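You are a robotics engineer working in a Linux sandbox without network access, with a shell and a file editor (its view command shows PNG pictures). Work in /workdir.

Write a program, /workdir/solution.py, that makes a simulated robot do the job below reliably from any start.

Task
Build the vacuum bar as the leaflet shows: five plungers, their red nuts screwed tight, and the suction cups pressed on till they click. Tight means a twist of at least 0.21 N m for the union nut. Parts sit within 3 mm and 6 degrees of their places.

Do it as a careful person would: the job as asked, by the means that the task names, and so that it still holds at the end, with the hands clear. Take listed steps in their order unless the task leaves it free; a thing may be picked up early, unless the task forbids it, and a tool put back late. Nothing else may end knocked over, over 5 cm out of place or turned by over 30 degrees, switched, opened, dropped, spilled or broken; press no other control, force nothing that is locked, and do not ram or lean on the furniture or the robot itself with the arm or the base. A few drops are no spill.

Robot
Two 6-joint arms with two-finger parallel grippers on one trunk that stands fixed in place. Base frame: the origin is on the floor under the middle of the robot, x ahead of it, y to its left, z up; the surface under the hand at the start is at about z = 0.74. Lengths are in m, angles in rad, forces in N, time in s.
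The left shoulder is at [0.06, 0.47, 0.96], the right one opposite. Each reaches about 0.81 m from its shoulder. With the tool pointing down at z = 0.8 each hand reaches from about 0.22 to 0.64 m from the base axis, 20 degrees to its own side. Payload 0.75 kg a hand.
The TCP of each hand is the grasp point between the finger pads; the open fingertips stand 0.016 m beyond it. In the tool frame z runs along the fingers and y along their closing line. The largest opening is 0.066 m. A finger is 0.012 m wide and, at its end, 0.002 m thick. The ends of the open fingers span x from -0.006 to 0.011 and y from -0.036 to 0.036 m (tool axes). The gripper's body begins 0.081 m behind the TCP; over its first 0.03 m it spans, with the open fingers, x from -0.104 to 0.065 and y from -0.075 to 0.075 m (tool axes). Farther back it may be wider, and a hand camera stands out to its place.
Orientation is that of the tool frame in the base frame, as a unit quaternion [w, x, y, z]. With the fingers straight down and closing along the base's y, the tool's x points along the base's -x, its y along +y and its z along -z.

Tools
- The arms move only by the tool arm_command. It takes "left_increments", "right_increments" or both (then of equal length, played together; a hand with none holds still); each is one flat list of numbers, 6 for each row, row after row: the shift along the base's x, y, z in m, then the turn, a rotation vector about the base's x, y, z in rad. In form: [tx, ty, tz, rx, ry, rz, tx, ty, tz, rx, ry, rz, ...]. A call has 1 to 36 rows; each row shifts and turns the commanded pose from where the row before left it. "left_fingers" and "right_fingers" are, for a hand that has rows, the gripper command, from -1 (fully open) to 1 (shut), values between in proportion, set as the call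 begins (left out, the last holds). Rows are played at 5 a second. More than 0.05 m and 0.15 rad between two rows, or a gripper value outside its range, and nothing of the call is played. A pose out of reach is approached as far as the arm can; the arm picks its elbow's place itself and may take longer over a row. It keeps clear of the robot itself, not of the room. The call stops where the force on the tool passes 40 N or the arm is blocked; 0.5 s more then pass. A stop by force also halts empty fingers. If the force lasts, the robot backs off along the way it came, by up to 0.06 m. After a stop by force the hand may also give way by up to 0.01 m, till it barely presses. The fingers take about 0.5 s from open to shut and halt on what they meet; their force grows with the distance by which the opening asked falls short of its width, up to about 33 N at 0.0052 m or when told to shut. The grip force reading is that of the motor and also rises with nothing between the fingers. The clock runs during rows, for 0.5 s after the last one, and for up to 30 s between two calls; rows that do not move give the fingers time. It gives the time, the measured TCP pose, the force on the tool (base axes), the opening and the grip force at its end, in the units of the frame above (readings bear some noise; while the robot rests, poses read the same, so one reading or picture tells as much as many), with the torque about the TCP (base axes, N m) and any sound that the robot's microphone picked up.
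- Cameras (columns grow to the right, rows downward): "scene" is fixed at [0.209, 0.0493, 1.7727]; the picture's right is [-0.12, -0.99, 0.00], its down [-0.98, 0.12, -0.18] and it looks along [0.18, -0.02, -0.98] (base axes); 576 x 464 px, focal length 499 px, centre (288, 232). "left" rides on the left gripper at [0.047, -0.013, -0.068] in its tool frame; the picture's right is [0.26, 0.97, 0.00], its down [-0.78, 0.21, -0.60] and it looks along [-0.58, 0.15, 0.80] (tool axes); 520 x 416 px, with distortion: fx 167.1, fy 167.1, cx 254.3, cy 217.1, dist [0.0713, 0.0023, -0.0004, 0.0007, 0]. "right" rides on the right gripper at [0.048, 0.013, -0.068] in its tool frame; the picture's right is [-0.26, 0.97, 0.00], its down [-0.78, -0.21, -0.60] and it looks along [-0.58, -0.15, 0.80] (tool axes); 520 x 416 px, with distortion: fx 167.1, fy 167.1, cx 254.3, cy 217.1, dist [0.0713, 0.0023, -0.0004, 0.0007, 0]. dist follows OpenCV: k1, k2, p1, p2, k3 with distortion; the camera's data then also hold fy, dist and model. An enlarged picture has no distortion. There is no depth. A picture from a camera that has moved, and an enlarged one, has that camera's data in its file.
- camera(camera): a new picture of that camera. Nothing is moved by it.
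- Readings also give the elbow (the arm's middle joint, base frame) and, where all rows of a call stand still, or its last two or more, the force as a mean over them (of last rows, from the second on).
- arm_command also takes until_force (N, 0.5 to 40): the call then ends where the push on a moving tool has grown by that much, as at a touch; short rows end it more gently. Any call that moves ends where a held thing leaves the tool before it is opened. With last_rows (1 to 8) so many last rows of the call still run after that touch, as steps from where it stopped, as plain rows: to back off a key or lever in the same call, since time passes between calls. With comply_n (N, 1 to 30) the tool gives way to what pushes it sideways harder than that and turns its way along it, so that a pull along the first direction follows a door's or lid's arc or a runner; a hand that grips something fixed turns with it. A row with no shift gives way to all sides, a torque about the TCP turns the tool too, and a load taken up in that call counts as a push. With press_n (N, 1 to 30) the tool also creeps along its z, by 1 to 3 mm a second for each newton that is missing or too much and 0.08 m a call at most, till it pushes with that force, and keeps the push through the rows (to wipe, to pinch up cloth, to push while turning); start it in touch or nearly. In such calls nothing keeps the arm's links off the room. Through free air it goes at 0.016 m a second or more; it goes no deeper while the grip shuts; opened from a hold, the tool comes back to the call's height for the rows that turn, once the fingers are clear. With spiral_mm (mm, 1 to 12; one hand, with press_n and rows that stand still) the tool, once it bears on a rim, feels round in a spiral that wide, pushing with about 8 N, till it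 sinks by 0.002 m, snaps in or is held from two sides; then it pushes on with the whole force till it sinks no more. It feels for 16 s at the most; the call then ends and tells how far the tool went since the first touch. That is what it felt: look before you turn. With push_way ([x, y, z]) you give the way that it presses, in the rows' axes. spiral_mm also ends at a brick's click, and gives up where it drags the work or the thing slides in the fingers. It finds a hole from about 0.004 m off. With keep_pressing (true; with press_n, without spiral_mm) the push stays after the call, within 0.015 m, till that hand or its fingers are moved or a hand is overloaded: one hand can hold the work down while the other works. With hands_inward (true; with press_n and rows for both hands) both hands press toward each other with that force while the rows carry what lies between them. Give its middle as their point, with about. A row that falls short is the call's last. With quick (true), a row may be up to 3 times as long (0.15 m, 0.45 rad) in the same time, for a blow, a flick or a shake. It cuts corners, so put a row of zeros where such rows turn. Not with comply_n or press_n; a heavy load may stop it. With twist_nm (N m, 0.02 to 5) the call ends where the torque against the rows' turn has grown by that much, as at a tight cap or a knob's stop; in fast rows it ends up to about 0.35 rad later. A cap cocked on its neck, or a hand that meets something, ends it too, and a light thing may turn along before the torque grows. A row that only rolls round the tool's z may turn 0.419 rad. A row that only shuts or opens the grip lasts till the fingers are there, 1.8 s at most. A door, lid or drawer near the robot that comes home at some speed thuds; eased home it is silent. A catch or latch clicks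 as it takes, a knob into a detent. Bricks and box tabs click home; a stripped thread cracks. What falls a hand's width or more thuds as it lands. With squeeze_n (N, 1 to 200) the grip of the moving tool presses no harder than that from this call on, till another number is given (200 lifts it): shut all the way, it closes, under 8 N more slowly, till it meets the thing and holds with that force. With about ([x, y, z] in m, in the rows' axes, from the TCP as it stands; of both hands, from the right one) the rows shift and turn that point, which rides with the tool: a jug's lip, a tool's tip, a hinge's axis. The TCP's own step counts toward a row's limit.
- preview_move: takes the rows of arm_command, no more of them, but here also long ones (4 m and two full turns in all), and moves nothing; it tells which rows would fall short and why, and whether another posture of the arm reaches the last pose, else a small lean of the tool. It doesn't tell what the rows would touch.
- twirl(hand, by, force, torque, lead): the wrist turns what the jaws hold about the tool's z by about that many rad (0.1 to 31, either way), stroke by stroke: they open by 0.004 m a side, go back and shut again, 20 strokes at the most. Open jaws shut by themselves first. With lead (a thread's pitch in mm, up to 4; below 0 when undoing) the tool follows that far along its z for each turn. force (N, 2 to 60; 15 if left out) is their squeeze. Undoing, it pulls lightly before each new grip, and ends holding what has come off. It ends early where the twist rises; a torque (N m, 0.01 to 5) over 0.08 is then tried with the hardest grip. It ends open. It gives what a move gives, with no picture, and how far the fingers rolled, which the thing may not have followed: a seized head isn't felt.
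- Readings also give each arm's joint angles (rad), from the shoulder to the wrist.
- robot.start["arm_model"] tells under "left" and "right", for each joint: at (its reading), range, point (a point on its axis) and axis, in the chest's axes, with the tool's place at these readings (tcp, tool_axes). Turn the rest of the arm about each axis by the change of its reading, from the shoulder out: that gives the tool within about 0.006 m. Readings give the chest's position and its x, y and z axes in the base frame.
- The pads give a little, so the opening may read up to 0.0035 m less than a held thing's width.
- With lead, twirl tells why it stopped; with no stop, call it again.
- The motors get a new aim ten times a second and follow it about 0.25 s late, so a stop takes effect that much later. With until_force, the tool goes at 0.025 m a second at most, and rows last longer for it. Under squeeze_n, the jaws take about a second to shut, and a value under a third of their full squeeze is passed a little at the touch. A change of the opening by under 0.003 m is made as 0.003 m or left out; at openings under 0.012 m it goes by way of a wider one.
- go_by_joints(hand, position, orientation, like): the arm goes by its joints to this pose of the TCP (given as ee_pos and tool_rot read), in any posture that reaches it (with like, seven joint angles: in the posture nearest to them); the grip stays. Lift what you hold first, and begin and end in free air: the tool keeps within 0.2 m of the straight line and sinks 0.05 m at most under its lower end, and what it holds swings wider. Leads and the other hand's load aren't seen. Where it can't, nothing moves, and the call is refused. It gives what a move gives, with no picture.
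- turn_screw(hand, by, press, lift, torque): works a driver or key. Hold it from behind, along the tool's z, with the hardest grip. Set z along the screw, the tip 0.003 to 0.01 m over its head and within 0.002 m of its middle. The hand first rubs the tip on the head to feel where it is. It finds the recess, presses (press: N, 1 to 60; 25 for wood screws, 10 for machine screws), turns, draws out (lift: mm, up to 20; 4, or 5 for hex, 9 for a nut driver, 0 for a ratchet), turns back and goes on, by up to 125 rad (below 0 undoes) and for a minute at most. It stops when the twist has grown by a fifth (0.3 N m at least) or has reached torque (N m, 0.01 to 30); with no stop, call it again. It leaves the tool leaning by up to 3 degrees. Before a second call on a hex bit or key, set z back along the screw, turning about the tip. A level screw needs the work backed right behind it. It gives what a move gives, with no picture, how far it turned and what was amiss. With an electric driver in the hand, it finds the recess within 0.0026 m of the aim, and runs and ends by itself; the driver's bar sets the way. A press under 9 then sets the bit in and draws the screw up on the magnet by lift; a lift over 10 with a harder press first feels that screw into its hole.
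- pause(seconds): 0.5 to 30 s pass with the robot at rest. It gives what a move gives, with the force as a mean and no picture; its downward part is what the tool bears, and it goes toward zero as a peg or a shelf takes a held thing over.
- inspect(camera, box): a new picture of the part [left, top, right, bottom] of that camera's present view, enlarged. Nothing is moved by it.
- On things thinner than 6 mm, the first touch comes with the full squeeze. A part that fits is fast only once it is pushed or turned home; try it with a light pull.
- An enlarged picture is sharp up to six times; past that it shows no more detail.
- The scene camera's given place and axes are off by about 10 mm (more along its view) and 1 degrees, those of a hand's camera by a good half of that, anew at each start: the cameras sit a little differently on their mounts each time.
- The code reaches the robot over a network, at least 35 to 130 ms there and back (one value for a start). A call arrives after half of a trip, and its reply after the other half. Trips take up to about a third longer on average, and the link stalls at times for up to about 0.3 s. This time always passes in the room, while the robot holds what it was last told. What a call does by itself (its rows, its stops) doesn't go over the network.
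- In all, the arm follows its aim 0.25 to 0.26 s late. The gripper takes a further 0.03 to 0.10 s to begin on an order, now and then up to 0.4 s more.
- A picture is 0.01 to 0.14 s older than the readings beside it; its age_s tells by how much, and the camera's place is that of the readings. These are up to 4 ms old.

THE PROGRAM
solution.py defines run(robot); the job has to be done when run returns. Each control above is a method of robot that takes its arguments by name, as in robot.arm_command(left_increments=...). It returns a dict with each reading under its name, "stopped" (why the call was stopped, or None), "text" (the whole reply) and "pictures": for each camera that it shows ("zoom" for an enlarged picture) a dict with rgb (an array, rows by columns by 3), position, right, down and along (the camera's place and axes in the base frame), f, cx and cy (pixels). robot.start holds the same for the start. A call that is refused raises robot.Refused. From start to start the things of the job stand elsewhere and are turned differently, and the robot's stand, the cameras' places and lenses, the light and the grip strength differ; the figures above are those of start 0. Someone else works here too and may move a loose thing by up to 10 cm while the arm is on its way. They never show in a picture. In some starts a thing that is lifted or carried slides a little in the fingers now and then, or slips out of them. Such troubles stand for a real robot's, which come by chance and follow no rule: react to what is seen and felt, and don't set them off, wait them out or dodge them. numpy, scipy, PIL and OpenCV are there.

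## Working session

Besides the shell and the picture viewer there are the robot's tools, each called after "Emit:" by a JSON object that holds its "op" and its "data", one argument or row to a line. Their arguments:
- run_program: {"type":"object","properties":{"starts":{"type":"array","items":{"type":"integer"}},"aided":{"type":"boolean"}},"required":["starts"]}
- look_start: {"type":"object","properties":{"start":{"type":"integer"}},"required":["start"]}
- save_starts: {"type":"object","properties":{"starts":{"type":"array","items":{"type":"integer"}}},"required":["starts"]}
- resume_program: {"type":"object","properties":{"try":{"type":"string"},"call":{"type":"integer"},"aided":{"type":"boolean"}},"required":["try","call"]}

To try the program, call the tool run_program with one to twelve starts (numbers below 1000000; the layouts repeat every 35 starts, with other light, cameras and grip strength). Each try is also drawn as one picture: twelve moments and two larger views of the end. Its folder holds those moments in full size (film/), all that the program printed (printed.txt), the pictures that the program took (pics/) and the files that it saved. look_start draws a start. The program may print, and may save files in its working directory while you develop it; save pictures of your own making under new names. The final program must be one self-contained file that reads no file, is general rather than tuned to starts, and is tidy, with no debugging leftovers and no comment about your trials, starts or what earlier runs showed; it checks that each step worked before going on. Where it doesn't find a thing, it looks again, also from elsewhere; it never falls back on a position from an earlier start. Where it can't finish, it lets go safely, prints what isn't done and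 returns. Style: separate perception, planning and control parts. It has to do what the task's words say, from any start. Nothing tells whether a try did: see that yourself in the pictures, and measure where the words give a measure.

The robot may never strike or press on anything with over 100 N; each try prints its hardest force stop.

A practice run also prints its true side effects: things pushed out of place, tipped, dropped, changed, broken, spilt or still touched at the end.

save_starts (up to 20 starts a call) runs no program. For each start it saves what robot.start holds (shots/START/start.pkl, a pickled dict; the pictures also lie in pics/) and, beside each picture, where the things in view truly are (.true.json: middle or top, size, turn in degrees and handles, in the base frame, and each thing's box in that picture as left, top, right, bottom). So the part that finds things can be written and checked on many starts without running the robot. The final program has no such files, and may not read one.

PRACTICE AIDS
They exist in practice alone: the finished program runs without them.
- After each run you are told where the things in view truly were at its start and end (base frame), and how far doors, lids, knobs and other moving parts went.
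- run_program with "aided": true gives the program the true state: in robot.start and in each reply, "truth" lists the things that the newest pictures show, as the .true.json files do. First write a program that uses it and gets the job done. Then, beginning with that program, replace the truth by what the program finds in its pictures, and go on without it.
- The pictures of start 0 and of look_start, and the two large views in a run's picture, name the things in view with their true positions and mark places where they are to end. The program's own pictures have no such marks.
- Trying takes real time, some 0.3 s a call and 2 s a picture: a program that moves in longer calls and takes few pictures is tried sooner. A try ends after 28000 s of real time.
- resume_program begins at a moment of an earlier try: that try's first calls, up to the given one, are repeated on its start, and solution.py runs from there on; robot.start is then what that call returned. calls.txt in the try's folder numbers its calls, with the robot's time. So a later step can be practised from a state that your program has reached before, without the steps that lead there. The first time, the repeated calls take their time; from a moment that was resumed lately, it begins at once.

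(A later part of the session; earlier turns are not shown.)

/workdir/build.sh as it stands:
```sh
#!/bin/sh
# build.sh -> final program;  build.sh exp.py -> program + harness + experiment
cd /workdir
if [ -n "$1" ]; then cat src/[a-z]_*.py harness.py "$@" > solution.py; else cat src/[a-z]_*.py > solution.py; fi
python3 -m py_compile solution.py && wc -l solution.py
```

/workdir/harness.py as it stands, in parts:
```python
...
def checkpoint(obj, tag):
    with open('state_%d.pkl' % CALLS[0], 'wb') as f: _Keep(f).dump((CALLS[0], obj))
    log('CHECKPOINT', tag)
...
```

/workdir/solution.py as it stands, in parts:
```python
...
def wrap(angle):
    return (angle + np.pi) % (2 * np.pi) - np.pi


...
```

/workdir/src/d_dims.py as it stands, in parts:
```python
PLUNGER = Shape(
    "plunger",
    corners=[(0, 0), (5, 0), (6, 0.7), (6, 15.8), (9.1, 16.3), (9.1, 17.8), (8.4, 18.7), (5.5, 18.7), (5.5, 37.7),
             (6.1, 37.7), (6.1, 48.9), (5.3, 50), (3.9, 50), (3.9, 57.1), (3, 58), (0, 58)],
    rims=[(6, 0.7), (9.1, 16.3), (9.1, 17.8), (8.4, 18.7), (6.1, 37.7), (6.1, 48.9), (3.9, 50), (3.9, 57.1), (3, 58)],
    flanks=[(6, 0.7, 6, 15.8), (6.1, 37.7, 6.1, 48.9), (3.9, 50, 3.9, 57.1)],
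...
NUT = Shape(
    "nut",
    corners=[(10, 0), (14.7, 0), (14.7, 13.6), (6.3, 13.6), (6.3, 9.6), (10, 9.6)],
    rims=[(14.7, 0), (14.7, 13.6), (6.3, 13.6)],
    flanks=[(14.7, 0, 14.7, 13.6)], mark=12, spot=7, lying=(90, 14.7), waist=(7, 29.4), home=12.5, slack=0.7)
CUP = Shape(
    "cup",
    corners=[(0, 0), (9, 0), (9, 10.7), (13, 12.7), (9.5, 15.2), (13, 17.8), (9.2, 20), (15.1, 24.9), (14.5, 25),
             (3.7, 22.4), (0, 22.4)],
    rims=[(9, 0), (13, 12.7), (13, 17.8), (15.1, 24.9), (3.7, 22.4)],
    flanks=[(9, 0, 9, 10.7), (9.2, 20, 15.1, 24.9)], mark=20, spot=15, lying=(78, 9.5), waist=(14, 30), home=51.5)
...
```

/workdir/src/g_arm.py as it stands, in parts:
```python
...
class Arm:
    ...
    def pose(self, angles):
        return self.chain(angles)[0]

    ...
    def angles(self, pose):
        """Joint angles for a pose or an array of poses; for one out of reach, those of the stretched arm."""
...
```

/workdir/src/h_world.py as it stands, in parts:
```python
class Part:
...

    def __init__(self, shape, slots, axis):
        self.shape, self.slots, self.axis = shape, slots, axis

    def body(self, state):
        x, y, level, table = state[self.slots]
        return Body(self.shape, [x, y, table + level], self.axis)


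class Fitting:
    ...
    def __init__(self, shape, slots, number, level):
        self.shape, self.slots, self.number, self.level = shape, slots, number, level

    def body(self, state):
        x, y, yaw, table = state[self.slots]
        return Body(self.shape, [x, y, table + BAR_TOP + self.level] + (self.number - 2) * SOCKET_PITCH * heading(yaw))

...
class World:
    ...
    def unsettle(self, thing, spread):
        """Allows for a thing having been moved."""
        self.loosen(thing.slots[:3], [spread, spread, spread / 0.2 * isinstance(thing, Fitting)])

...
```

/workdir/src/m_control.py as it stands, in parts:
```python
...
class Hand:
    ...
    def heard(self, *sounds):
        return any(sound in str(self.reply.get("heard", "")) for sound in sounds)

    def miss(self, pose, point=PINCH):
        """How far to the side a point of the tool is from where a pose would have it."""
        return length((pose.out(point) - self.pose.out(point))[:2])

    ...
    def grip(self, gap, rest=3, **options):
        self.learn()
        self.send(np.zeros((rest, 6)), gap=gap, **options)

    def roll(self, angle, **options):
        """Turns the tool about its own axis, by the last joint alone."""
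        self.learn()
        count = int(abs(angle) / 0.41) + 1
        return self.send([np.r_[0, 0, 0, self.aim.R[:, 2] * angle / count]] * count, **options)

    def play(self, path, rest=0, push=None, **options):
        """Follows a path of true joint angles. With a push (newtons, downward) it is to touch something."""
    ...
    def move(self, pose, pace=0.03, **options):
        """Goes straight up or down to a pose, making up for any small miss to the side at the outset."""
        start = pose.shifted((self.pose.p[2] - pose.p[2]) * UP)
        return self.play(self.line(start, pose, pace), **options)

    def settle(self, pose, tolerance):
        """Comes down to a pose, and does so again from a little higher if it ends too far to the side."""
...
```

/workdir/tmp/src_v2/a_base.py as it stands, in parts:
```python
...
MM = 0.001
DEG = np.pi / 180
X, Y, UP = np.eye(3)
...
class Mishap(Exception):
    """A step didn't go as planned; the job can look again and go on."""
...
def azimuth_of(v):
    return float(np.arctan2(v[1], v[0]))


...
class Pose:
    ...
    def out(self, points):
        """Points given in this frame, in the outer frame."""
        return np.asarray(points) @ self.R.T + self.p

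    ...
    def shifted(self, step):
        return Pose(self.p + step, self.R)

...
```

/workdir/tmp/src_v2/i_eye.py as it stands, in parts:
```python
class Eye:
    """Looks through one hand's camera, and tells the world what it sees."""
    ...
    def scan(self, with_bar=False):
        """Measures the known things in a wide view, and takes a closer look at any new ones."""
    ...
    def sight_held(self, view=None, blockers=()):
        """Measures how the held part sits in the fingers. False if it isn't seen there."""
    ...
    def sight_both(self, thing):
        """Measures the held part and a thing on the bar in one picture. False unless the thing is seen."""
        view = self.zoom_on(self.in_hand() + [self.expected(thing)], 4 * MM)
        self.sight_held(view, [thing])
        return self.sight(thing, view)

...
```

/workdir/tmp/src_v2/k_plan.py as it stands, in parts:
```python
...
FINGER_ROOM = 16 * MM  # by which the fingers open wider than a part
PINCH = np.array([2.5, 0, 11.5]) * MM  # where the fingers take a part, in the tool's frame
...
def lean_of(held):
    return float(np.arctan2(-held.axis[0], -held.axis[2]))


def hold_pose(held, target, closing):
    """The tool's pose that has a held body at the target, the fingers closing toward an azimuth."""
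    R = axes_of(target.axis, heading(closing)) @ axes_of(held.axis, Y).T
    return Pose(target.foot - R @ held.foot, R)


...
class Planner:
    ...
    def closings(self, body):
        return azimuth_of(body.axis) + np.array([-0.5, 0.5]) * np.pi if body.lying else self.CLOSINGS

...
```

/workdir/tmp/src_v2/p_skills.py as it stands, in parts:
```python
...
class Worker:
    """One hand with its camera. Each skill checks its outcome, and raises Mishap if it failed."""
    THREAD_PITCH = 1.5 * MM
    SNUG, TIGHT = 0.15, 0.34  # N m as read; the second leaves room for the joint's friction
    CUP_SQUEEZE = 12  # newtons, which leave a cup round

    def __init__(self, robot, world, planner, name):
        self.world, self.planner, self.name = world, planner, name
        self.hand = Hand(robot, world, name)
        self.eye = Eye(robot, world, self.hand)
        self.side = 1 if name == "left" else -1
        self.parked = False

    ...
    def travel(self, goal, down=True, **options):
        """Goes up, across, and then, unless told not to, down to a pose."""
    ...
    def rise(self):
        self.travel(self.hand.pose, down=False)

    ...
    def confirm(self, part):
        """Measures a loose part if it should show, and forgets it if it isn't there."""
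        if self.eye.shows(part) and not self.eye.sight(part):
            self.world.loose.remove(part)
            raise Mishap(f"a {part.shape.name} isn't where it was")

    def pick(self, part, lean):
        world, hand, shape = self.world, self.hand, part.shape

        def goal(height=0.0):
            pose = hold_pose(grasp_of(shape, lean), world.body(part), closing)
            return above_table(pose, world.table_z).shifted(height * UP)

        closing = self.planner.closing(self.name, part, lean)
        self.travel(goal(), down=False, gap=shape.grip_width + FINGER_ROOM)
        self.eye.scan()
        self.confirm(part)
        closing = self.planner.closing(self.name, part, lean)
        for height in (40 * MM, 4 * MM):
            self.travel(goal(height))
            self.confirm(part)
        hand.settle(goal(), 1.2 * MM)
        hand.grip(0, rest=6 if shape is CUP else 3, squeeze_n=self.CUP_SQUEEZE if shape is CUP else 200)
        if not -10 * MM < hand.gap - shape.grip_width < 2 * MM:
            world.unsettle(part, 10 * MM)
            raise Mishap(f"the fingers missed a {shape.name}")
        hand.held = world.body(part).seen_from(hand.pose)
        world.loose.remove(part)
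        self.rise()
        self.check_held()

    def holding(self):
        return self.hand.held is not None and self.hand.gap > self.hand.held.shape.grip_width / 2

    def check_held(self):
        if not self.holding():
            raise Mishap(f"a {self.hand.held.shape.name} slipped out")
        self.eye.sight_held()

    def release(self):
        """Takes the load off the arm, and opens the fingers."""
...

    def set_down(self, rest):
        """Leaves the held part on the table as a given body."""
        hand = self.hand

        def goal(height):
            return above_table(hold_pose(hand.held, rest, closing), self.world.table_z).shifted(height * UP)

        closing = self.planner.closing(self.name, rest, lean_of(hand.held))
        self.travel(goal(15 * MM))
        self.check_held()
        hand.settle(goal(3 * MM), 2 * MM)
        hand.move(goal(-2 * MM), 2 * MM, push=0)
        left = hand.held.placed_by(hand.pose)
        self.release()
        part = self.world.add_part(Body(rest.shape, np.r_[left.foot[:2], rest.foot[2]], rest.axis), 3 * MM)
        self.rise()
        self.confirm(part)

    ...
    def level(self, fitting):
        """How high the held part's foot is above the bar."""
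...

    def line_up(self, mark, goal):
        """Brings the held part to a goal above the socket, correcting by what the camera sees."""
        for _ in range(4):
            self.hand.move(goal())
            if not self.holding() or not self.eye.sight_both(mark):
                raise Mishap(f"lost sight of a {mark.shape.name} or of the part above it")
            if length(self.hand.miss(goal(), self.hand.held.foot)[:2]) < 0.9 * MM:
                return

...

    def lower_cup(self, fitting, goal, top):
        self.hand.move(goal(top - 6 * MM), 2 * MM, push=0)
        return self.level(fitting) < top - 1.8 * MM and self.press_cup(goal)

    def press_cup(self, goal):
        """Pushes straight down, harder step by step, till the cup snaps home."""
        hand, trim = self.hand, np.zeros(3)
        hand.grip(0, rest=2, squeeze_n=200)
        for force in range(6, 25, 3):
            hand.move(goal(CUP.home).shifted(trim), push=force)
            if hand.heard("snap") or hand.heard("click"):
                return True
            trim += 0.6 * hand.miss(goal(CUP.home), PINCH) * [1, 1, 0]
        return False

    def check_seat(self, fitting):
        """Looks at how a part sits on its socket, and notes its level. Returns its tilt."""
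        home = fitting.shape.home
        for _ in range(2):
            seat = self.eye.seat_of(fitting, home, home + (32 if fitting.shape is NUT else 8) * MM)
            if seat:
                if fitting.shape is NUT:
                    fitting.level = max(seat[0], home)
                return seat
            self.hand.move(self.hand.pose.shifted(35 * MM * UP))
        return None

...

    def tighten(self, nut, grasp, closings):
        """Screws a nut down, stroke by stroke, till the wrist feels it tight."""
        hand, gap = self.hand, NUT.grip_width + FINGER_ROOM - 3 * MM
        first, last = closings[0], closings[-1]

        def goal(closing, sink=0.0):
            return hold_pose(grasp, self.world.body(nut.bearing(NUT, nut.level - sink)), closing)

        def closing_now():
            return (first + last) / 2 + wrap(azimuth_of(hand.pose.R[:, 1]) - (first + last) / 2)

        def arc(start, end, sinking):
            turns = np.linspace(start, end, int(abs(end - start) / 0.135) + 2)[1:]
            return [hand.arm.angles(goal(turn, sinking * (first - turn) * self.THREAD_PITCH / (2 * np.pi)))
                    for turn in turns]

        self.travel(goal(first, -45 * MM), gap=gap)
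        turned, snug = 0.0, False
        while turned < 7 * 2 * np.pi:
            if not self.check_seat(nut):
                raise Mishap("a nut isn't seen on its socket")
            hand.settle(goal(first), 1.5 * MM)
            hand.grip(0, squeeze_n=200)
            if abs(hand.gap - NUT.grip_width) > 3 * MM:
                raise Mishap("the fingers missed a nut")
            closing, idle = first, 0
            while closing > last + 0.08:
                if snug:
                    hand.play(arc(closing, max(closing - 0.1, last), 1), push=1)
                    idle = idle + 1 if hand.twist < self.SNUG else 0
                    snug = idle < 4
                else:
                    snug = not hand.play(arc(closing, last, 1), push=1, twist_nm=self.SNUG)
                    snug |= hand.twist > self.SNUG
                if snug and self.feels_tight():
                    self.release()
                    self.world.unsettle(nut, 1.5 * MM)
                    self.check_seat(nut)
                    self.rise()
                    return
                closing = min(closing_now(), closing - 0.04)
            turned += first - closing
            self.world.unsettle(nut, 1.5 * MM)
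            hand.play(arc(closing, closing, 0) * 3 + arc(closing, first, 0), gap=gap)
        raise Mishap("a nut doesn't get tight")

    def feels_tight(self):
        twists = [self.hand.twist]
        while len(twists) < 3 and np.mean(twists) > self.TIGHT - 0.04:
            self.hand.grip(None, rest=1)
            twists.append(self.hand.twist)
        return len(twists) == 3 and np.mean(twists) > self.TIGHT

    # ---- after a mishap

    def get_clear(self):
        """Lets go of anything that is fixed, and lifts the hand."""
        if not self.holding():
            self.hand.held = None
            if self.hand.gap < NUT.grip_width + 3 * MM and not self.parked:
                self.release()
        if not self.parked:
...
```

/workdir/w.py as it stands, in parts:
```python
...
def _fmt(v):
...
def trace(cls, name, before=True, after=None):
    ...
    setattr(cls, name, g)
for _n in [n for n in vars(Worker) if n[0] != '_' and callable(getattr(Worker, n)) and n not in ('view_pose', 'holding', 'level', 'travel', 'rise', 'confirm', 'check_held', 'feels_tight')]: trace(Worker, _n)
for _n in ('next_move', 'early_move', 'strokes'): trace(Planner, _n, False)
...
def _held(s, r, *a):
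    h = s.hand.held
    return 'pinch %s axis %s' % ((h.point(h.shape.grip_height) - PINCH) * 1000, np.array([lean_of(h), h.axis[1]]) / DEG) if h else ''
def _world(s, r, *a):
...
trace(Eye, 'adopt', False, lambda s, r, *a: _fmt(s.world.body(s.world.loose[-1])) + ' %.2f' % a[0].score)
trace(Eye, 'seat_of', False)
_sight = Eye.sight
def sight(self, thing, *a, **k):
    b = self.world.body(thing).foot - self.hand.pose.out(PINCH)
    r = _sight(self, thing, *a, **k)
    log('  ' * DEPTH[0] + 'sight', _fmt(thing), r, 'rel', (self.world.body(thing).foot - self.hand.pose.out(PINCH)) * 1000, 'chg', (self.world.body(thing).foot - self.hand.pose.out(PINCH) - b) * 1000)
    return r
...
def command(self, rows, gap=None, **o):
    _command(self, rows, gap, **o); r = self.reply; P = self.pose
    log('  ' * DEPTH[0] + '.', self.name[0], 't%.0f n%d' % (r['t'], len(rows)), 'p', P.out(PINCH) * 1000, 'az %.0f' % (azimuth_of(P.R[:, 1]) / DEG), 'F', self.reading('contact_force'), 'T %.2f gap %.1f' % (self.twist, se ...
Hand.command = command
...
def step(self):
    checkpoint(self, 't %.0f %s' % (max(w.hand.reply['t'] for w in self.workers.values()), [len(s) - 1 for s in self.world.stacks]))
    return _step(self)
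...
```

```bash
cd /workdir && python3 - <<'EOF'
s = open('src/p_skills.py').read()
def between(s, a, b, new):
    i = s.index(a); j = s.index(b, i)
    return s[:i] + new + s[j:]
s = between(s, '    THREAD_PITCH = 1.5', '    def __init__', '''    FREE_TURN = 18.4  # radians: a little less than a nut turns before it bears on its seat
    SNUG, FIRM, TIGHT = 0.15, 0.27, 0.38  # N m as read, which includes the joint's friction
    CUP_SQUEEZE = 12  # newtons, which leave a cup round

''')
s = s.replace('''        self.side = 1 if name == "left" else -1
''', '''        self.side = self.hand.arm.side
''')
s = between(s, '        for height in (40 * MM, 4 * MM):', '        hand.grip(0, rest=6', '''        self.travel(goal(16 * MM))
        self.confirm(part)
        hand.settle(goal(), 2.2 * MM)
''')
s = s.replace('''        hand.settle(goal(3 * MM), 2 * MM)
        hand.move(goal(-2 * MM), 2 * MM, push=0)
''', '''        hand.move(goal(-1.5 * MM), 4 * MM, push=0)
''')
s = between(s, '    def line_up(', '    def lower_cup(', '''    def line_up(self, mark, goal, top):
        """Brings the held part down to just above a mark, correcting by what the camera sees. False if it is off."""
        for height in (13 * MM, 4 * MM):
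            self.hand.move(goal(top + height), 0.01)
            if not self.holding() or not self.eye.sight_both(mark):
                raise Mishap(f"lost sight of a {mark.shape.name} or of the part above it")
        return self.hand.miss(goal(top), self.hand.held.foot) < 2 * MM

    def fit(self, fitting):
        """Puts the held part on its socket."""
        world, hand, shape = self.world, self.hand, fitting.shape
        stack = world.stacks[fitting.number]
        mark = stack[:2][-1]
        top = mark.level + mark.shape.height

        def goal(level):
            return hold_pose(hand.held, world.body(fitting.bearing(shape, level)), closing)

        for _ in range(2):
            closing = self.planner.closing(self.name, fitting, lean_of(hand.held))
            self.travel(goal(top + 35 * MM))
            self.check_grip()
            if self.eye.sight_both(mark):
                break
            self.eye.scan(with_bar=True)
        else:
            raise Mishap("the bar isn't where it was")
        lower = {PLUNGER: self.lower_plunger, NUT: self.lower_nut, CUP: self.lower_cup}[shape]
        for _ in range(6):
            if self.line_up(mark, goal, top):
                entered = lower(fitting, goal, top)
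                world.unsettle(mark, 1 * MM)
                if entered:
                    break
        else:
            raise Mishap(f"a {shape.name} wouldn't go on")
        self.release()
        stack.append(fitting)
        self.check_seat(fitting)
        self.rise()

    def lower_plunger(self, fitting, goal, top):
        self.hand.move(goal(top - 8 * MM), 3 * MM, push=0)
        if self.level(fitting) > top - 4 * MM:
            return False
        self.hand.move(goal(PLUNGER.home), 5 * MM, push=1)
        return self.level(fitting) < PLUNGER.home + 5 * MM

    def lower_nut(self, fitting, goal, top):
        """Passes the plunger's tip, centres the nut once more for the sleeve, and goes on down to the thread."""
        hand, plunger = self.hand, self.world.stacks[fitting.number][1]
        hand.move(goal(top - 13 * MM), 5 * MM, push=0)
        if self.level(fitting) > top - 10.5 * MM:
            return False
        self.eye.sight_both(plunger)
        hand.move(goal(top - 26 * MM), 3 * MM, push=0)
        if self.level(fitting) > top - 22 * MM:
            return False
        fitting.level = NUT.home + 4.5 * MM
        hand.move(goal(fitting.level), 6 * MM, push=0)
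        return self.level(fitting) < fitting.level + 4 * MM

''')
s = s.replace('''    def check_held(self):
        if not self.holding():
            raise Mishap(f"a {self.hand.held.shape.name} slipped out")
        self.eye.sight_held()
''', '''    def check_grip(self):
        if not self.holding():
            raise Mishap(f"a {self.hand.held.shape.name} slipped out")

    def check_held(self):
        self.check_grip()
        self.eye.sight_held()
''')
s = between(s, '    def press_cup(', '    def check_seat(', '''    def press_cup(self, goal):
        """Pushes straight down, harder step by step, till the cup snaps home."""
        hand, trim = self.hand, np.zeros(3)
        hand.grip(0, rest=2, squeeze_n=200)
        for force in range(6, 28, 3):
            hand.move(goal(CUP.home).shifted(trim), push=force)
            if hand.heard("snap", "click"):
                return True
            trim += 0.6 * (goal(CUP.home).out(PINCH) - hand.pose.out(PINCH)) * [1, 1, 0]
        return False

''')
s = between(s, '    def tighten(', '    # ---- after a mishap', '''    def tighten(self, nut, grasp, closings):
        """Screws a nut down, stroke by stroke, till the wrist feels it tight."""
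        hand, gap = self.hand, NUT.grip_width + FINGER_ROOM - 3 * MM
        first, last = closings[0], closings[-1]

        def goal(closing, height=0.0):
            return hold_pose(grasp, self.world.body(nut), closing).shifted(height * UP)

        def turn(start, end, height=0.0, **options):
            if abs(lean_of(grasp)) < DEG:
                return hand.roll(start - end, **options)
            way = np.linspace(start, end, int(abs(end - start) / 0.135) + 2)[1:]
            return hand.play([hand.arm.angles(goal(closing, height)) for closing in way], push=0, **options)

        self.travel(goal(first, 12 * MM), gap=gap)
        twists = []  # those felt since the nut bears on its seat
        while nut.turned < 2 * self.FREE_TURN:
            if not self.check_seat(nut):
                raise Mishap("a nut isn't seen on its socket")
            hand.settle(goal(first), 1.5 * MM)
            hand.grip(0, squeeze_n=200)
            if abs(hand.gap - NUT.grip_width) > 3 * MM:
                raise Mishap("the fingers missed a nut")
            closing = first
            while closing > last + 0.03 and not self.tight(twists):
                step = min(0.07 if twists else max(self.FREE_TURN - nut.turned, 0.3), closing - last)
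                if not turn(closing, closing - step, **({"twist_nm": 0.4} if step > 0.5 else {})):
                    step = (closing - azimuth_of(hand.pose.R[:, 1]) + 0.3) % (2 * np.pi) - 0.3
                closing, nut.turned = closing - step, nut.turned + step
                bearing = hand.twist > self.SNUG and nut.turned > self.FREE_TURN - 1
                twists = twists + [hand.twist] if bearing or np.mean(twists[-2:] + [hand.twist]) > self.SNUG < len(twists) else []
            hand.grip(gap)
            self.world.unsettle(nut, 1.5 * MM)
            if self.tight(twists):
                self.check_seat(nut)
                self.rise()
                return
            hand.move(goal(closing, 12 * MM))
            turn(closing, first, 12 * MM)
        raise Mishap("a nut doesn't get tight")

    def tight(self, twists):
        """Whether the twist has got high enough, or stays as high as the fingers can make it."""
        return (len(twists) > 1 and np.mean(twists[-2:]) > self.TIGHT
                or len(twists) > 11 and np.mean(twists[-10:]) > self.FIRM)

''')
open('src/p_skills.py', 'w').write(s)
s = open('src/h_world.py').read()
s = s.replace('''        self.shape, self.slots, self.number, self.level = shape, slots, number, level
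''', '''        self.shape, self.slots, self.number, self.level = shape, slots, number, level
        self.turned = 0.0  # how far it has been screwed down
''')
open('src/h_world.py', 'w').write(s)
s = open('w.py').read()
s = s.replace("'confirm', 'check_held', 'feels_tight')", "'confirm', 'check_held', 'check_grip', 'tight')")
s = s.replace("'REACH' if", "'lag', self.lag[:3] * 1000, 'REACH' if")
s = s.replace('''    checkpoint(self, 't''', '''    if any(len(s) > 1 for s in self.world.stacks): del self.world.floor_views[14:]
    checkpoint(self, 't''')
s = s.replace('''_sight = Eye.sight
''', '''_believable = Eye.believable
SCORE = ['']
def believable(self, fit, *a):
    SCORE[0] = '%.2f/%.2f' % (fit.score, fit.share) if fit else 'nofit'
    return _believable(self, fit, *a)
Eye.believable = believable
_sight = Eye.sight
''').replace("_fmt(thing), r, 'rel'", "_fmt(thing), r, SCORE[0], 'rel'").replace("h.axis[1]]) / DEG) if h", "h.axis[1]]) / DEG) + ' ' + SCORE[0] if h").replace("trace(Eye, 'seat_of', False)", "trace(Eye, 'seat_of', False, lambda s, r, *a: SCORE[0])")
s = s.replace("    if any(len(s) > 1 for s in self.world.stacks): del self.world.floor_views[14:]\n", "")
open('w.py', 'w').write(s)
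EOF
grep -n "floor_views" src/*.py
```

```text
src/h_world.py:48:        self.floor_views = []  # (arm's name, joint angles, mask of the bare table) of each wide picture
src/i_eye.py:101:        world.floor_views.append((self.hand.name, self.hand.angles, colours.table | colours.red | colours.blue))
src/k_plan.py:97:        for name, angles, mask in world.floor_views:
src/k_plan.py:151:        known = len(self.world.floor_views), tuple(np.round(self.world.state[self.world.bar] / [1, 1, 5] / MM))
```

```bash
cd /workdir && python3 - <<'EOF'
s = open('src/p_skills.py').read()
i = s.index('                if not turn(closing, closing - step'); j = s.index('            hand.grip(gap)\n')
s = s[:i] + '''                if turn(closing, closing - step, **({"twist_nm": 0.4} if step > 0.5 else {})):
                    closing, nut.turned = closing - step, nut.turned + step
                else:
                    closing, nut.turned = last, self.FREE_TURN
                twists.append(hand.twist)
                if nut.turned < self.FREE_TURN or np.mean(twists[-3:]) < self.SNUG:
                    twists.clear()
''' + s[j:]
s = s.replace('''            hand.move(goal(closing, 12 * MM))
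            turn(closing, first, 12 * MM)
''', '''            closing = (first + last) / 2 + wrap(azimuth_of(hand.pose.R[:, 1]) - (first + last) / 2)
            hand.move(goal(closing, 12 * MM))
            turn(closing, first, 12 * MM)
''')
open('src/p_skills.py', 'w').write(s)
EOF
./build.sh w.py && python3 -m pyflakes solution.py 2>/dev/null | head
```

```text
2112 solution.py
```

Emit:
{"op": "run_program", "data": {
  "starts": [0,4,9,3]
}}

```text
start 0: the program ran to its end; ended at 498 s after 393 calls; force stops 0; side effects: none; picture: runs/016_start0/film.png
truly, at the start (base frame, m): vacuum bar middle [0.444, 0.015, 0.773], turned -87.0 degrees; spring plunger middle [0.3, 0.062, 0.769], turned -174.0 degrees; spring plunger middle [0.621, 0.224, 0.769], turned -70.0 degrees; spring plunger middle [0.38, 0.322, 0.769], turned 131.0 degrees; spring plunger middle [0.669, 0.234, 0.769], turned 10.0 degrees; spring plunger middle [0.349, 0.181, 0.769], turned 105.0 degrees; union nut middle [0.28, 0.189, 0.747], turned 119.0 degrees; suction cup middle [0.535, -0.317, 0.752], turned 138.0 degrees; union nut middle [0.371, -0.33, 0.747], turned 79.0 degrees; suction cup middle [0.289, -0.184, 0.752], turned -104.0 degrees; union nut middle [0.34, -0.065, 0.747], turned 23.0 degrees; suction cup middle [0.574, -0.185, 0.752], turned 173.0 degrees; union nut middle [0.314, -0.236, 0.747], turned 9.0 degrees; suction cup middle [0.571, 0.03, 0.752], turned -174.0 degrees; union nut middle [0.276, -0.333, 0.747], turned -157.0 degrees; suction cup middle [0.551, -0.102, 0.752], turned 20.0 degrees
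truly, at the end (base frame, m): vacuum bar middle [0.446, 0.025, 0.773], turned -92.0 degrees; spring plunger middle [0.441, -0.115, 0.819], turned 166.0 degrees; spring plunger middle [0.446, 0.024, 0.819], turned -100.0 degrees; spring plunger middle [0.447, 0.095, 0.819], turned 110.0 degrees; spring plunger middle [0.443, -0.045, 0.819], turned -28.0 degrees; spring plunger middle [0.449, 0.165, 0.819], turned 111.0 degrees; union nut middle [0.28, 0.189, 0.747], turned 119.0 degrees; suction cup middle [0.535, -0.317, 0.752], turned 138.0 degrees; union nut middle [0.446, 0.025, 0.81], turned 98.0 degrees; suction cup middle [0.289, -0.184, 0.752], turned -104.0 degrees; union nut middle [0.34, -0.065, 0.747], turned 23.0 degrees; suction cup middle [0.574, -0.185, 0.752], turned 173.0 degrees; union nut middle [0.314, -0.236, 0.747], turned 9.0 degrees; suction cup middle [0.571, 0.03, 0.752], turned -174.0 degrees; union nut middle [0.276, -0.333, 0.747], turned -157.0 degrees; suction cup middle [0.551, -0.102, 0.752], turned 20.0 degrees
Going on after: a nut isn't seen on its socket
Going on after: a nut isn't seen on its socket
Going on after: a nut isn't seen on its socket
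Going on after: a nut isn't seen on its socket
Going on after: a nut isn't seen on its socket
Going on after: a nut isn't seen on its socket
Going on after: a nut isn't seen on its socket
Going on after: a nut isn't seen on its socket
Going on after: a nut isn't seen on its socket
Going on after: a nut isn't seen on its socket
Going on after: a nut isn't seen on its socket
Going on after: a nut isn't seen on its socket
Going on after: a nut isn't seen on its socket
Going on after: a nut isn't seen on its socket
Going on after: a nut isn't seen on its socket
Going on after: a nut isn't seen on its socket
Going on after: a nut isn't seen on its socket
Going on after: a nut isn't seen on its socket
Going on after: a nut isn't seen on its socket
Going on after: a nut isn't seen on its socket
Going on after: a nut isn't seen on its socket
Going on after: a nut isn't seen on its socket
Going on after: a nut isn't seen on its socket
Going on after: a nut isn't seen on its socket
Going on after: a nut isn't seen on its socket
Going on after: a nut isn't seen on its socket
Going on after: a nut isn't seen on its socket
Going on after: a nut isn't seen on its socket
Going on after: a nut isn't seen on its socket
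Going on after: a nut isn't seen on its socket
Going on after: a nut isn't seen on its socket
Not done: a nut isn't seen on its socket

start 4: the program ran to its end; ended at 1250 s after 865 calls; force stops 0; side effects: none; picture: runs/016_start4/film.png
truly, at the start (base frame, m): vacuum bar middle [0.488, -0.022, 0.773], turned -90.0 degrees; spring plunger middle [0.406, -0.003, 0.769], turned 136.0 degrees; spring plunger middle [0.304, 0.105, 0.769], turned 0.0 degrees; spring plunger middle [0.318, 0.033, 0.769], turned -178.0 degrees; spring plunger middle [0.351, -0.075, 0.769], turned 41.0 degrees; spring plunger middle [0.608, 0.107, 0.769], turned 75.0 degrees; union nut middle [0.329, 0.328, 0.747], turned 59.0 degrees; suction cup middle [0.601, -0.16, 0.752], turned 6.0 degrees; union nut middle [0.618, 0.028, 0.747], turned 32.0 degrees; suction cup middle [0.309, -0.255, 0.752], turned 72.0 degrees; union nut middle [0.595, -0.108, 0.747], turned -80.0 degrees; suction cup middle [0.551, -0.244, 0.752], turned -144.0 degrees; union nut middle [0.386, 0.123, 0.747], turned -48.0 degrees; suction cup middle [0.305, -0.193, 0.752], turned -157.0 degrees; union nut middle [0.37, -0.129, 0.747], turned -101.0 degrees; suction cup middle [0.465, -0.321, 0.752], turned 169.0 degrees
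truly, at the end (base frame, m): vacuum bar middle [0.48, -0.014, 0.773], turned -91.0 degrees; spring plunger middle [0.48, 0.057, 0.819], turned 153.0 degrees; spring plunger middle [0.481, 0.126, 0.819], turned 7.0 degrees; spring plunger middle [0.479, -0.083, 0.819], turned 156.0 degrees; spring plunger middle [0.478, -0.153, 0.819], turned 24.0 degrees; union nut middle [0.481, 0.126, 0.807], turned 30.0 degrees; suction cup middle [0.481, 0.126, 0.852], turned 71.0 degrees; union nut middle [0.48, -0.014, 0.807], turned -29.0 degrees; suction cup middle [0.479, 0.058, 0.853], turned 107.0 degrees; union nut middle [0.479, -0.084, 0.807], turned -118.0 degrees; suction cup middle [0.479, -0.014, 0.853], turned -140.0 degrees; union nut middle [0.48, 0.056, 0.807], turned -33.0 degrees; suction cup middle [0.479, -0.084, 0.853], turned -150.0 degrees; union nut middle [0.478, -0.154, 0.807], turned -116.0 degrees; suction cup middle [0.478, -0.153, 0.853], turned 166.0 degrees; plunger holder middle [0.468, 0.253, 0.748], turned -90.0 degrees
Going on after: a nut isn't where it was
Going on after: the bar isn't where it was
Going on after: lost sight of a plunger or of the part above it
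Going on after: lost sight of a plunger or of the part above it
Going on after: lost sight of a plunger or of the part above it

start 9: the program ran to its end; ended at 710 s after 586 calls; force stops 0; side effects: none; picture: runs/016_start9/film.png
truly, at the start (base frame, m): vacuum bar middle [0.529, 0.101, 0.773], turned 103.0 degrees; spring plunger middle [0.624, 0.384, 0.769], turned 72.0 degrees; spring plunger middle [0.36, -0.036, 0.769], turned -135.0 degrees; spring plunger middle [0.383, 0.452, 0.769], turned -130.0 degrees; spring plunger middle [0.393, 0.285, 0.769], turned -178.0 degrees; spring plunger middle [0.53, 0.413, 0.769], turned 153.0 degrees; union nut middle [0.384, 0.238, 0.747], turned -145.0 degrees; suction cup middle [0.572, -0.155, 0.752], turned 8.0 degrees; union nut middle [0.327, 0.431, 0.747], turned -30.0 degrees; suction cup middle [0.308, 0.025, 0.752], turned -131.0 degrees; union nut middle [0.31, 0.26, 0.747], turned -72.0 degrees; suction cup middle [0.336, -0.129, 0.752], turned -14.0 degrees; union nut middle [0.332, 0.159, 0.747], turned -12.0 degrees; suction cup middle [0.323, -0.219, 0.752], turned 139.0 degrees; union nut middle [0.499, -0.152, 0.747], turned 160.0 degrees; suction cup middle [0.521, -0.223, 0.752], turned -53.0 degrees
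truly, at the end (base frame, m): vacuum bar middle [0.516, 0.096, 0.773], turned 97.0 degrees; spring plunger middle [0.525, 0.027, 0.819], turned 64.0 degrees; spring plunger middle [0.534, -0.042, 0.819], turned 169.0 degrees; spring plunger middle [0.506, 0.165, 0.819], turned -160.0 degrees; spring plunger middle [0.498, 0.234, 0.819], turned -178.0 degrees; spring plunger middle [0.516, 0.096, 0.819], turned 119.0 degrees; union nut middle [0.384, 0.238, 0.747], turned -145.0 degrees; suction cup middle [0.572, -0.155, 0.752], turned 8.0 degrees; union nut middle [0.327, 0.431, 0.747], turned -30.0 degrees; suction cup middle [0.308, 0.025, 0.752], turned -131.0 degrees; union nut middle [0.31, 0.26, 0.747], turned -72.0 degrees; suction cup middle [0.336, -0.129, 0.752], turned -14.0 degrees; union nut middle [0.534, -0.043, 0.807], turned -52.0 degrees; suction cup middle [0.323, -0.219, 0.752], turned 139.0 degrees; union nut middle [0.437, -0.001, 0.747], turned 155.0 degrees; suction cup middle [0.521, -0.223, 0.752], turned -53.0 degrees
Going on after: lost sight of a plunger or of the part above it
Going on after: lost sight of a plunger or of the part above it
Going on after: a nut isn't seen on its socket
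Going on after: a nut isn't seen on its socket
Going on after: a nut isn't seen on its socket
Going on after: a nut isn't seen on its socket
Going on after: a nut isn't seen on its socket
Going on after: a nut isn't seen on its socket
Going on after: a nut isn't seen on its socket
Going on after: a nut isn't seen on its socket
Going on after: a nut isn't seen on its socket
Going on after: a nut isn't seen on its socket
Going on after: a nut isn't seen on its socket
Going on after: a nut isn't seen on its socket
Going on after: a nut isn't seen on its socket
Going on after: a nut isn't seen on its socket
Going on after: a nut isn't seen on its socket
Going on after: a nut isn't seen on its socket
Going on after: a nut isn't seen on its socket
Going on after: a nut isn't seen on its socket
Going on after: a nut isn't seen on its socket
Going on after: a nut isn't seen on its socket
Going on after: a nut isn't seen on its socket
Going on after: a nut isn't seen on its socket
Going on after: a nut isn't seen on its socket
Going on after: a nut isn't seen on its socket
Going on after: a nut isn't seen on its socket
Going on after: a nut isn't seen on its socket
Going on after: a nut isn't seen on its socket
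Going on after: a nut isn't seen on its socket
Going on after: a nut isn't seen on its socket
Not done: a nut isn't seen on its socket

start 3: the program ran to its end; ended at 874 s after 691 calls; force stops 0; side effects: none; picture: runs/016_start3/film.png
truly, at the start (base frame, m): vacuum bar middle [0.548, 0.151, 0.773], turned 104.0 degrees; spring plunger middle [0.413, 0.305, 0.748], turned -13.0 degrees; spring plunger middle [0.451, 0.532, 0.769], turned 134.0 degrees; spring plunger middle [0.358, 0.225, 0.769], turned -55.0 degrees; spring plunger middle [0.62, 0.492, 0.769], turned -95.0 degrees; spring plunger middle [0.413, 0.368, 0.748], turned -146.0 degrees; union nut middle [0.407, 0.178, 0.747], turned -78.0 degrees; suction cup middle [0.537, -0.145, 0.752], turned -143.0 degrees; union nut middle [0.415, 0.112, 0.747], turned 58.0 degrees; suction cup middle [0.465, -0.124, 0.752], turned -109.0 degrees; union nut middle [0.307, -0.051, 0.747], turned -7.0 degrees; suction cup middle [0.393, -0.129, 0.752], turned -9.0 degrees; union nut middle [0.303, 0.084, 0.747], turned -134.0 degrees; suction cup middle [0.41, -0.03, 0.752], turned -171.0 degrees; union nut middle [0.306, 0.16, 0.747], turned 79.0 degrees; suction cup middle [0.31, -0.127, 0.752], turned 0.0 degrees
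truly, at the end (base frame, m): vacuum bar middle [0.537, 0.143, 0.773], turned 99.0 degrees; spring plunger middle [0.548, 0.074, 0.819], turned 67.0 degrees; spring plunger middle [0.526, 0.212, 0.819], turned 94.0 degrees; spring plunger middle [0.537, 0.143, 0.819], turned -99.0 degrees; spring plunger middle [0.516, 0.282, 0.819], turned -123.0 degrees; spring plunger middle [0.559, 0.005, 0.819], turned -178.0 degrees; union nut middle [0.407, 0.178, 0.747], turned -78.0 degrees; suction cup middle [0.537, -0.145, 0.752], turned -143.0 degrees; union nut middle [0.559, 0.005, 0.807], turned 45.0 degrees; suction cup middle [0.465, -0.124, 0.752], turned -109.0 degrees; union nut middle [0.307, -0.051, 0.747], turned -7.0 degrees; suction cup middle [0.393, -0.129, 0.752], turned -9.0 degrees; union nut middle [0.303, 0.084, 0.747], turned -134.0 degrees; union nut middle [0.306, 0.16, 0.747], turned 79.0 degrees; suction cup middle [0.31, -0.127, 0.752], turned 0.0 degrees; plunger holder middle [0.4, 0.427, 0.748], turned -82.0 degrees
Going on after: lost sight of a socket or of the part above it
Going on after: a plunger isn't where it was
Going on after: a plunger isn't where it was
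Going on after: a nut isn't seen on its socket
Going on after: a nut isn't seen on its socket
Going on after: a nut isn't seen on its socket
Going on after: the fingers missed a nut
Going on after: a nut isn't seen on its socket
Going on after: a nut isn't seen on its socket
Going on after: a nut isn't seen on its socket
Going on after: a nut isn't seen on its socket
Going on after: a nut isn't seen on its socket
Going on after: a nut isn't seen on its socket
Going on after: a nut isn't seen on its socket
Going on after: a nut isn't seen on its socket
Going on after: a nut isn't seen on its socket
Going on after: a nut isn't seen on its socket
Going on after: a nut isn't seen on its socket
Going on after: a nut isn't seen on its socket
Going on after: a nut isn't seen on its socket
Going on after: a nut isn't seen on its socket
Going on after: a nut isn't seen on its socket
Going on after: a nut isn't seen on its socket
Going on after: a nut isn't seen on its socket
Going on after: a nut isn't seen on its socket
Going on after: a nut isn't seen on its socket
Going on after: a nut isn't seen on its socket
Going on after: a nut isn't seen on its socket
Going on after: a nut isn't seen on its socket
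Going on after: a nut isn't seen on its socket
Going on after: a nut isn't seen on its socket
Not done: a nut isn't seen on its socket
```

```bash
cd /workdir; for s in 0 4 9 3; do ls --time-style=full-iso -l runs/016_start$s/fit_* | awk '{print $7,$9}' | sed -n '1p;$p'; done; grep CHECKPOINT runs/016_start4/out.txt | cut -c1-60 | tr '\n' ';'; echo; grep -n "MISHAP" runs/016_start4/out.txt | cut -c1-150
```

```text
01:50:46.723943678 runs/016_start0/fit_0010_0001.jpg
02:06:18.226130620 runs/016_start0/fit_0390_0226.jpg
01:50:46.895028841 runs/016_start4/fit_0010_0001.jpg
02:34:36.236510301 runs/016_start4/fit_0862_0389.jpg
01:50:47.514784404 runs/016_start9/fit_0010_0001.jpg
02:14:19.618285318 runs/016_start9/fit_0583_0344.jpg
01:50:46.838392680 runs/016_start3/fit_0010_0001.jpg
02:18:42.460268158 runs/016_start3/fit_0688_0378.jpg
[52] CHECKPOINT t 56 [0, 0, 0, 0, 0];[86] CHECKPOINT t 97 [0, 0, 0, 1, 0];[120] CHECKPOINT t 131 [0, 0, 1, 1, 0];[144] CHECKPOINT t 164 [0, 1, 1, 1, 0];[166] CHECKPOINT t 197 [0, 1, 1, 1, 1];[202] CHECKPOINT t 239 [1, 1, 1, 1, 1];[226] CHECKPOINT t 274 [1, 1, 1, 2, 1];[303] CHECKPOINT t 408 [1, 1, 1, 2, 1];[335] CHECKPOINT t 449 [2, 1, 1, 2, 1];[371] CHECKPOINT t 507 [2, 1, 1, 2, 1];[378] CHECKPOINT t 522 [2, 1, 1, 2, 1];[402] CHECKPOINT t 553 [2, 1, 1, 2, 1];[436] CHECKPOINT t 588 [2, 1, 1, 2, 2];[473] CHECKPOINT t 647 [2, 1, 1, 2, 2];[503] CHECKPOINT t 687 [2, 2, 1, 2, 2];[545] CHECKPOINT t 751 [2, 2, 1, 2, 2];[570] CHECKPOINT t 789 [2, 2, 2, 2, 2];[653] CHECKPOINT t 939 [2, 2, 2, 2, 2];[692] CHECKPOINT t 984 [2, 2, 3, 2, 2];[717] CHECKPOINT t 1020 [2, 2, 3, 2, 2];[740] CHECKPOINT t 1060 [2, 2, 3, 2, 2];[761] CHECKPOINT t 1100 [2, 2, 3, 2, 2];[785] CHECKPOINT t 1133 [2, 3, 3, 2, 2];[815] CHECKPOINT t 1177 [2, 3, 3, 3, 2];[838] CHECKPOINT t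 1208 [2, 3, 3, 3, 3];[863] CHECKPOINT t 1245 [3, 3, 3, 3, 3];
596:[377] l.pick(Part(nut),-0.08727) MISHAP a nut isn't where it was
627:[394] l.fit(Fit(nut,4,12.5)) MISHAP the bar isn't where it was
1136:[709]   r.line_up(Fit(plunger,3,1.8),.,0.05975) MISHAP lost sight of a plunger or of the part above it
1137:[709] r.fit(Fit(cup,3,51.5)) MISHAP lost sight of a plunger or of the part above it
1177:[732]   r.line_up(Fit(plunger,1,1.8),.,0.05975) MISHAP lost sight of a plunger or of the part above it
1178:[732] r.fit(Fit(cup,1,51.5)) MISHAP lost sight of a plunger or of the part above it
1215:[753]   r.line_up(Fit(plunger,1,1.8),.,0.05975) MISHAP lost sight of a plunger or of the part above it
1216:[753] r.fit(Fit(cup,1,51.5)) MISHAP lost sight of a plunger or of the part above it
```

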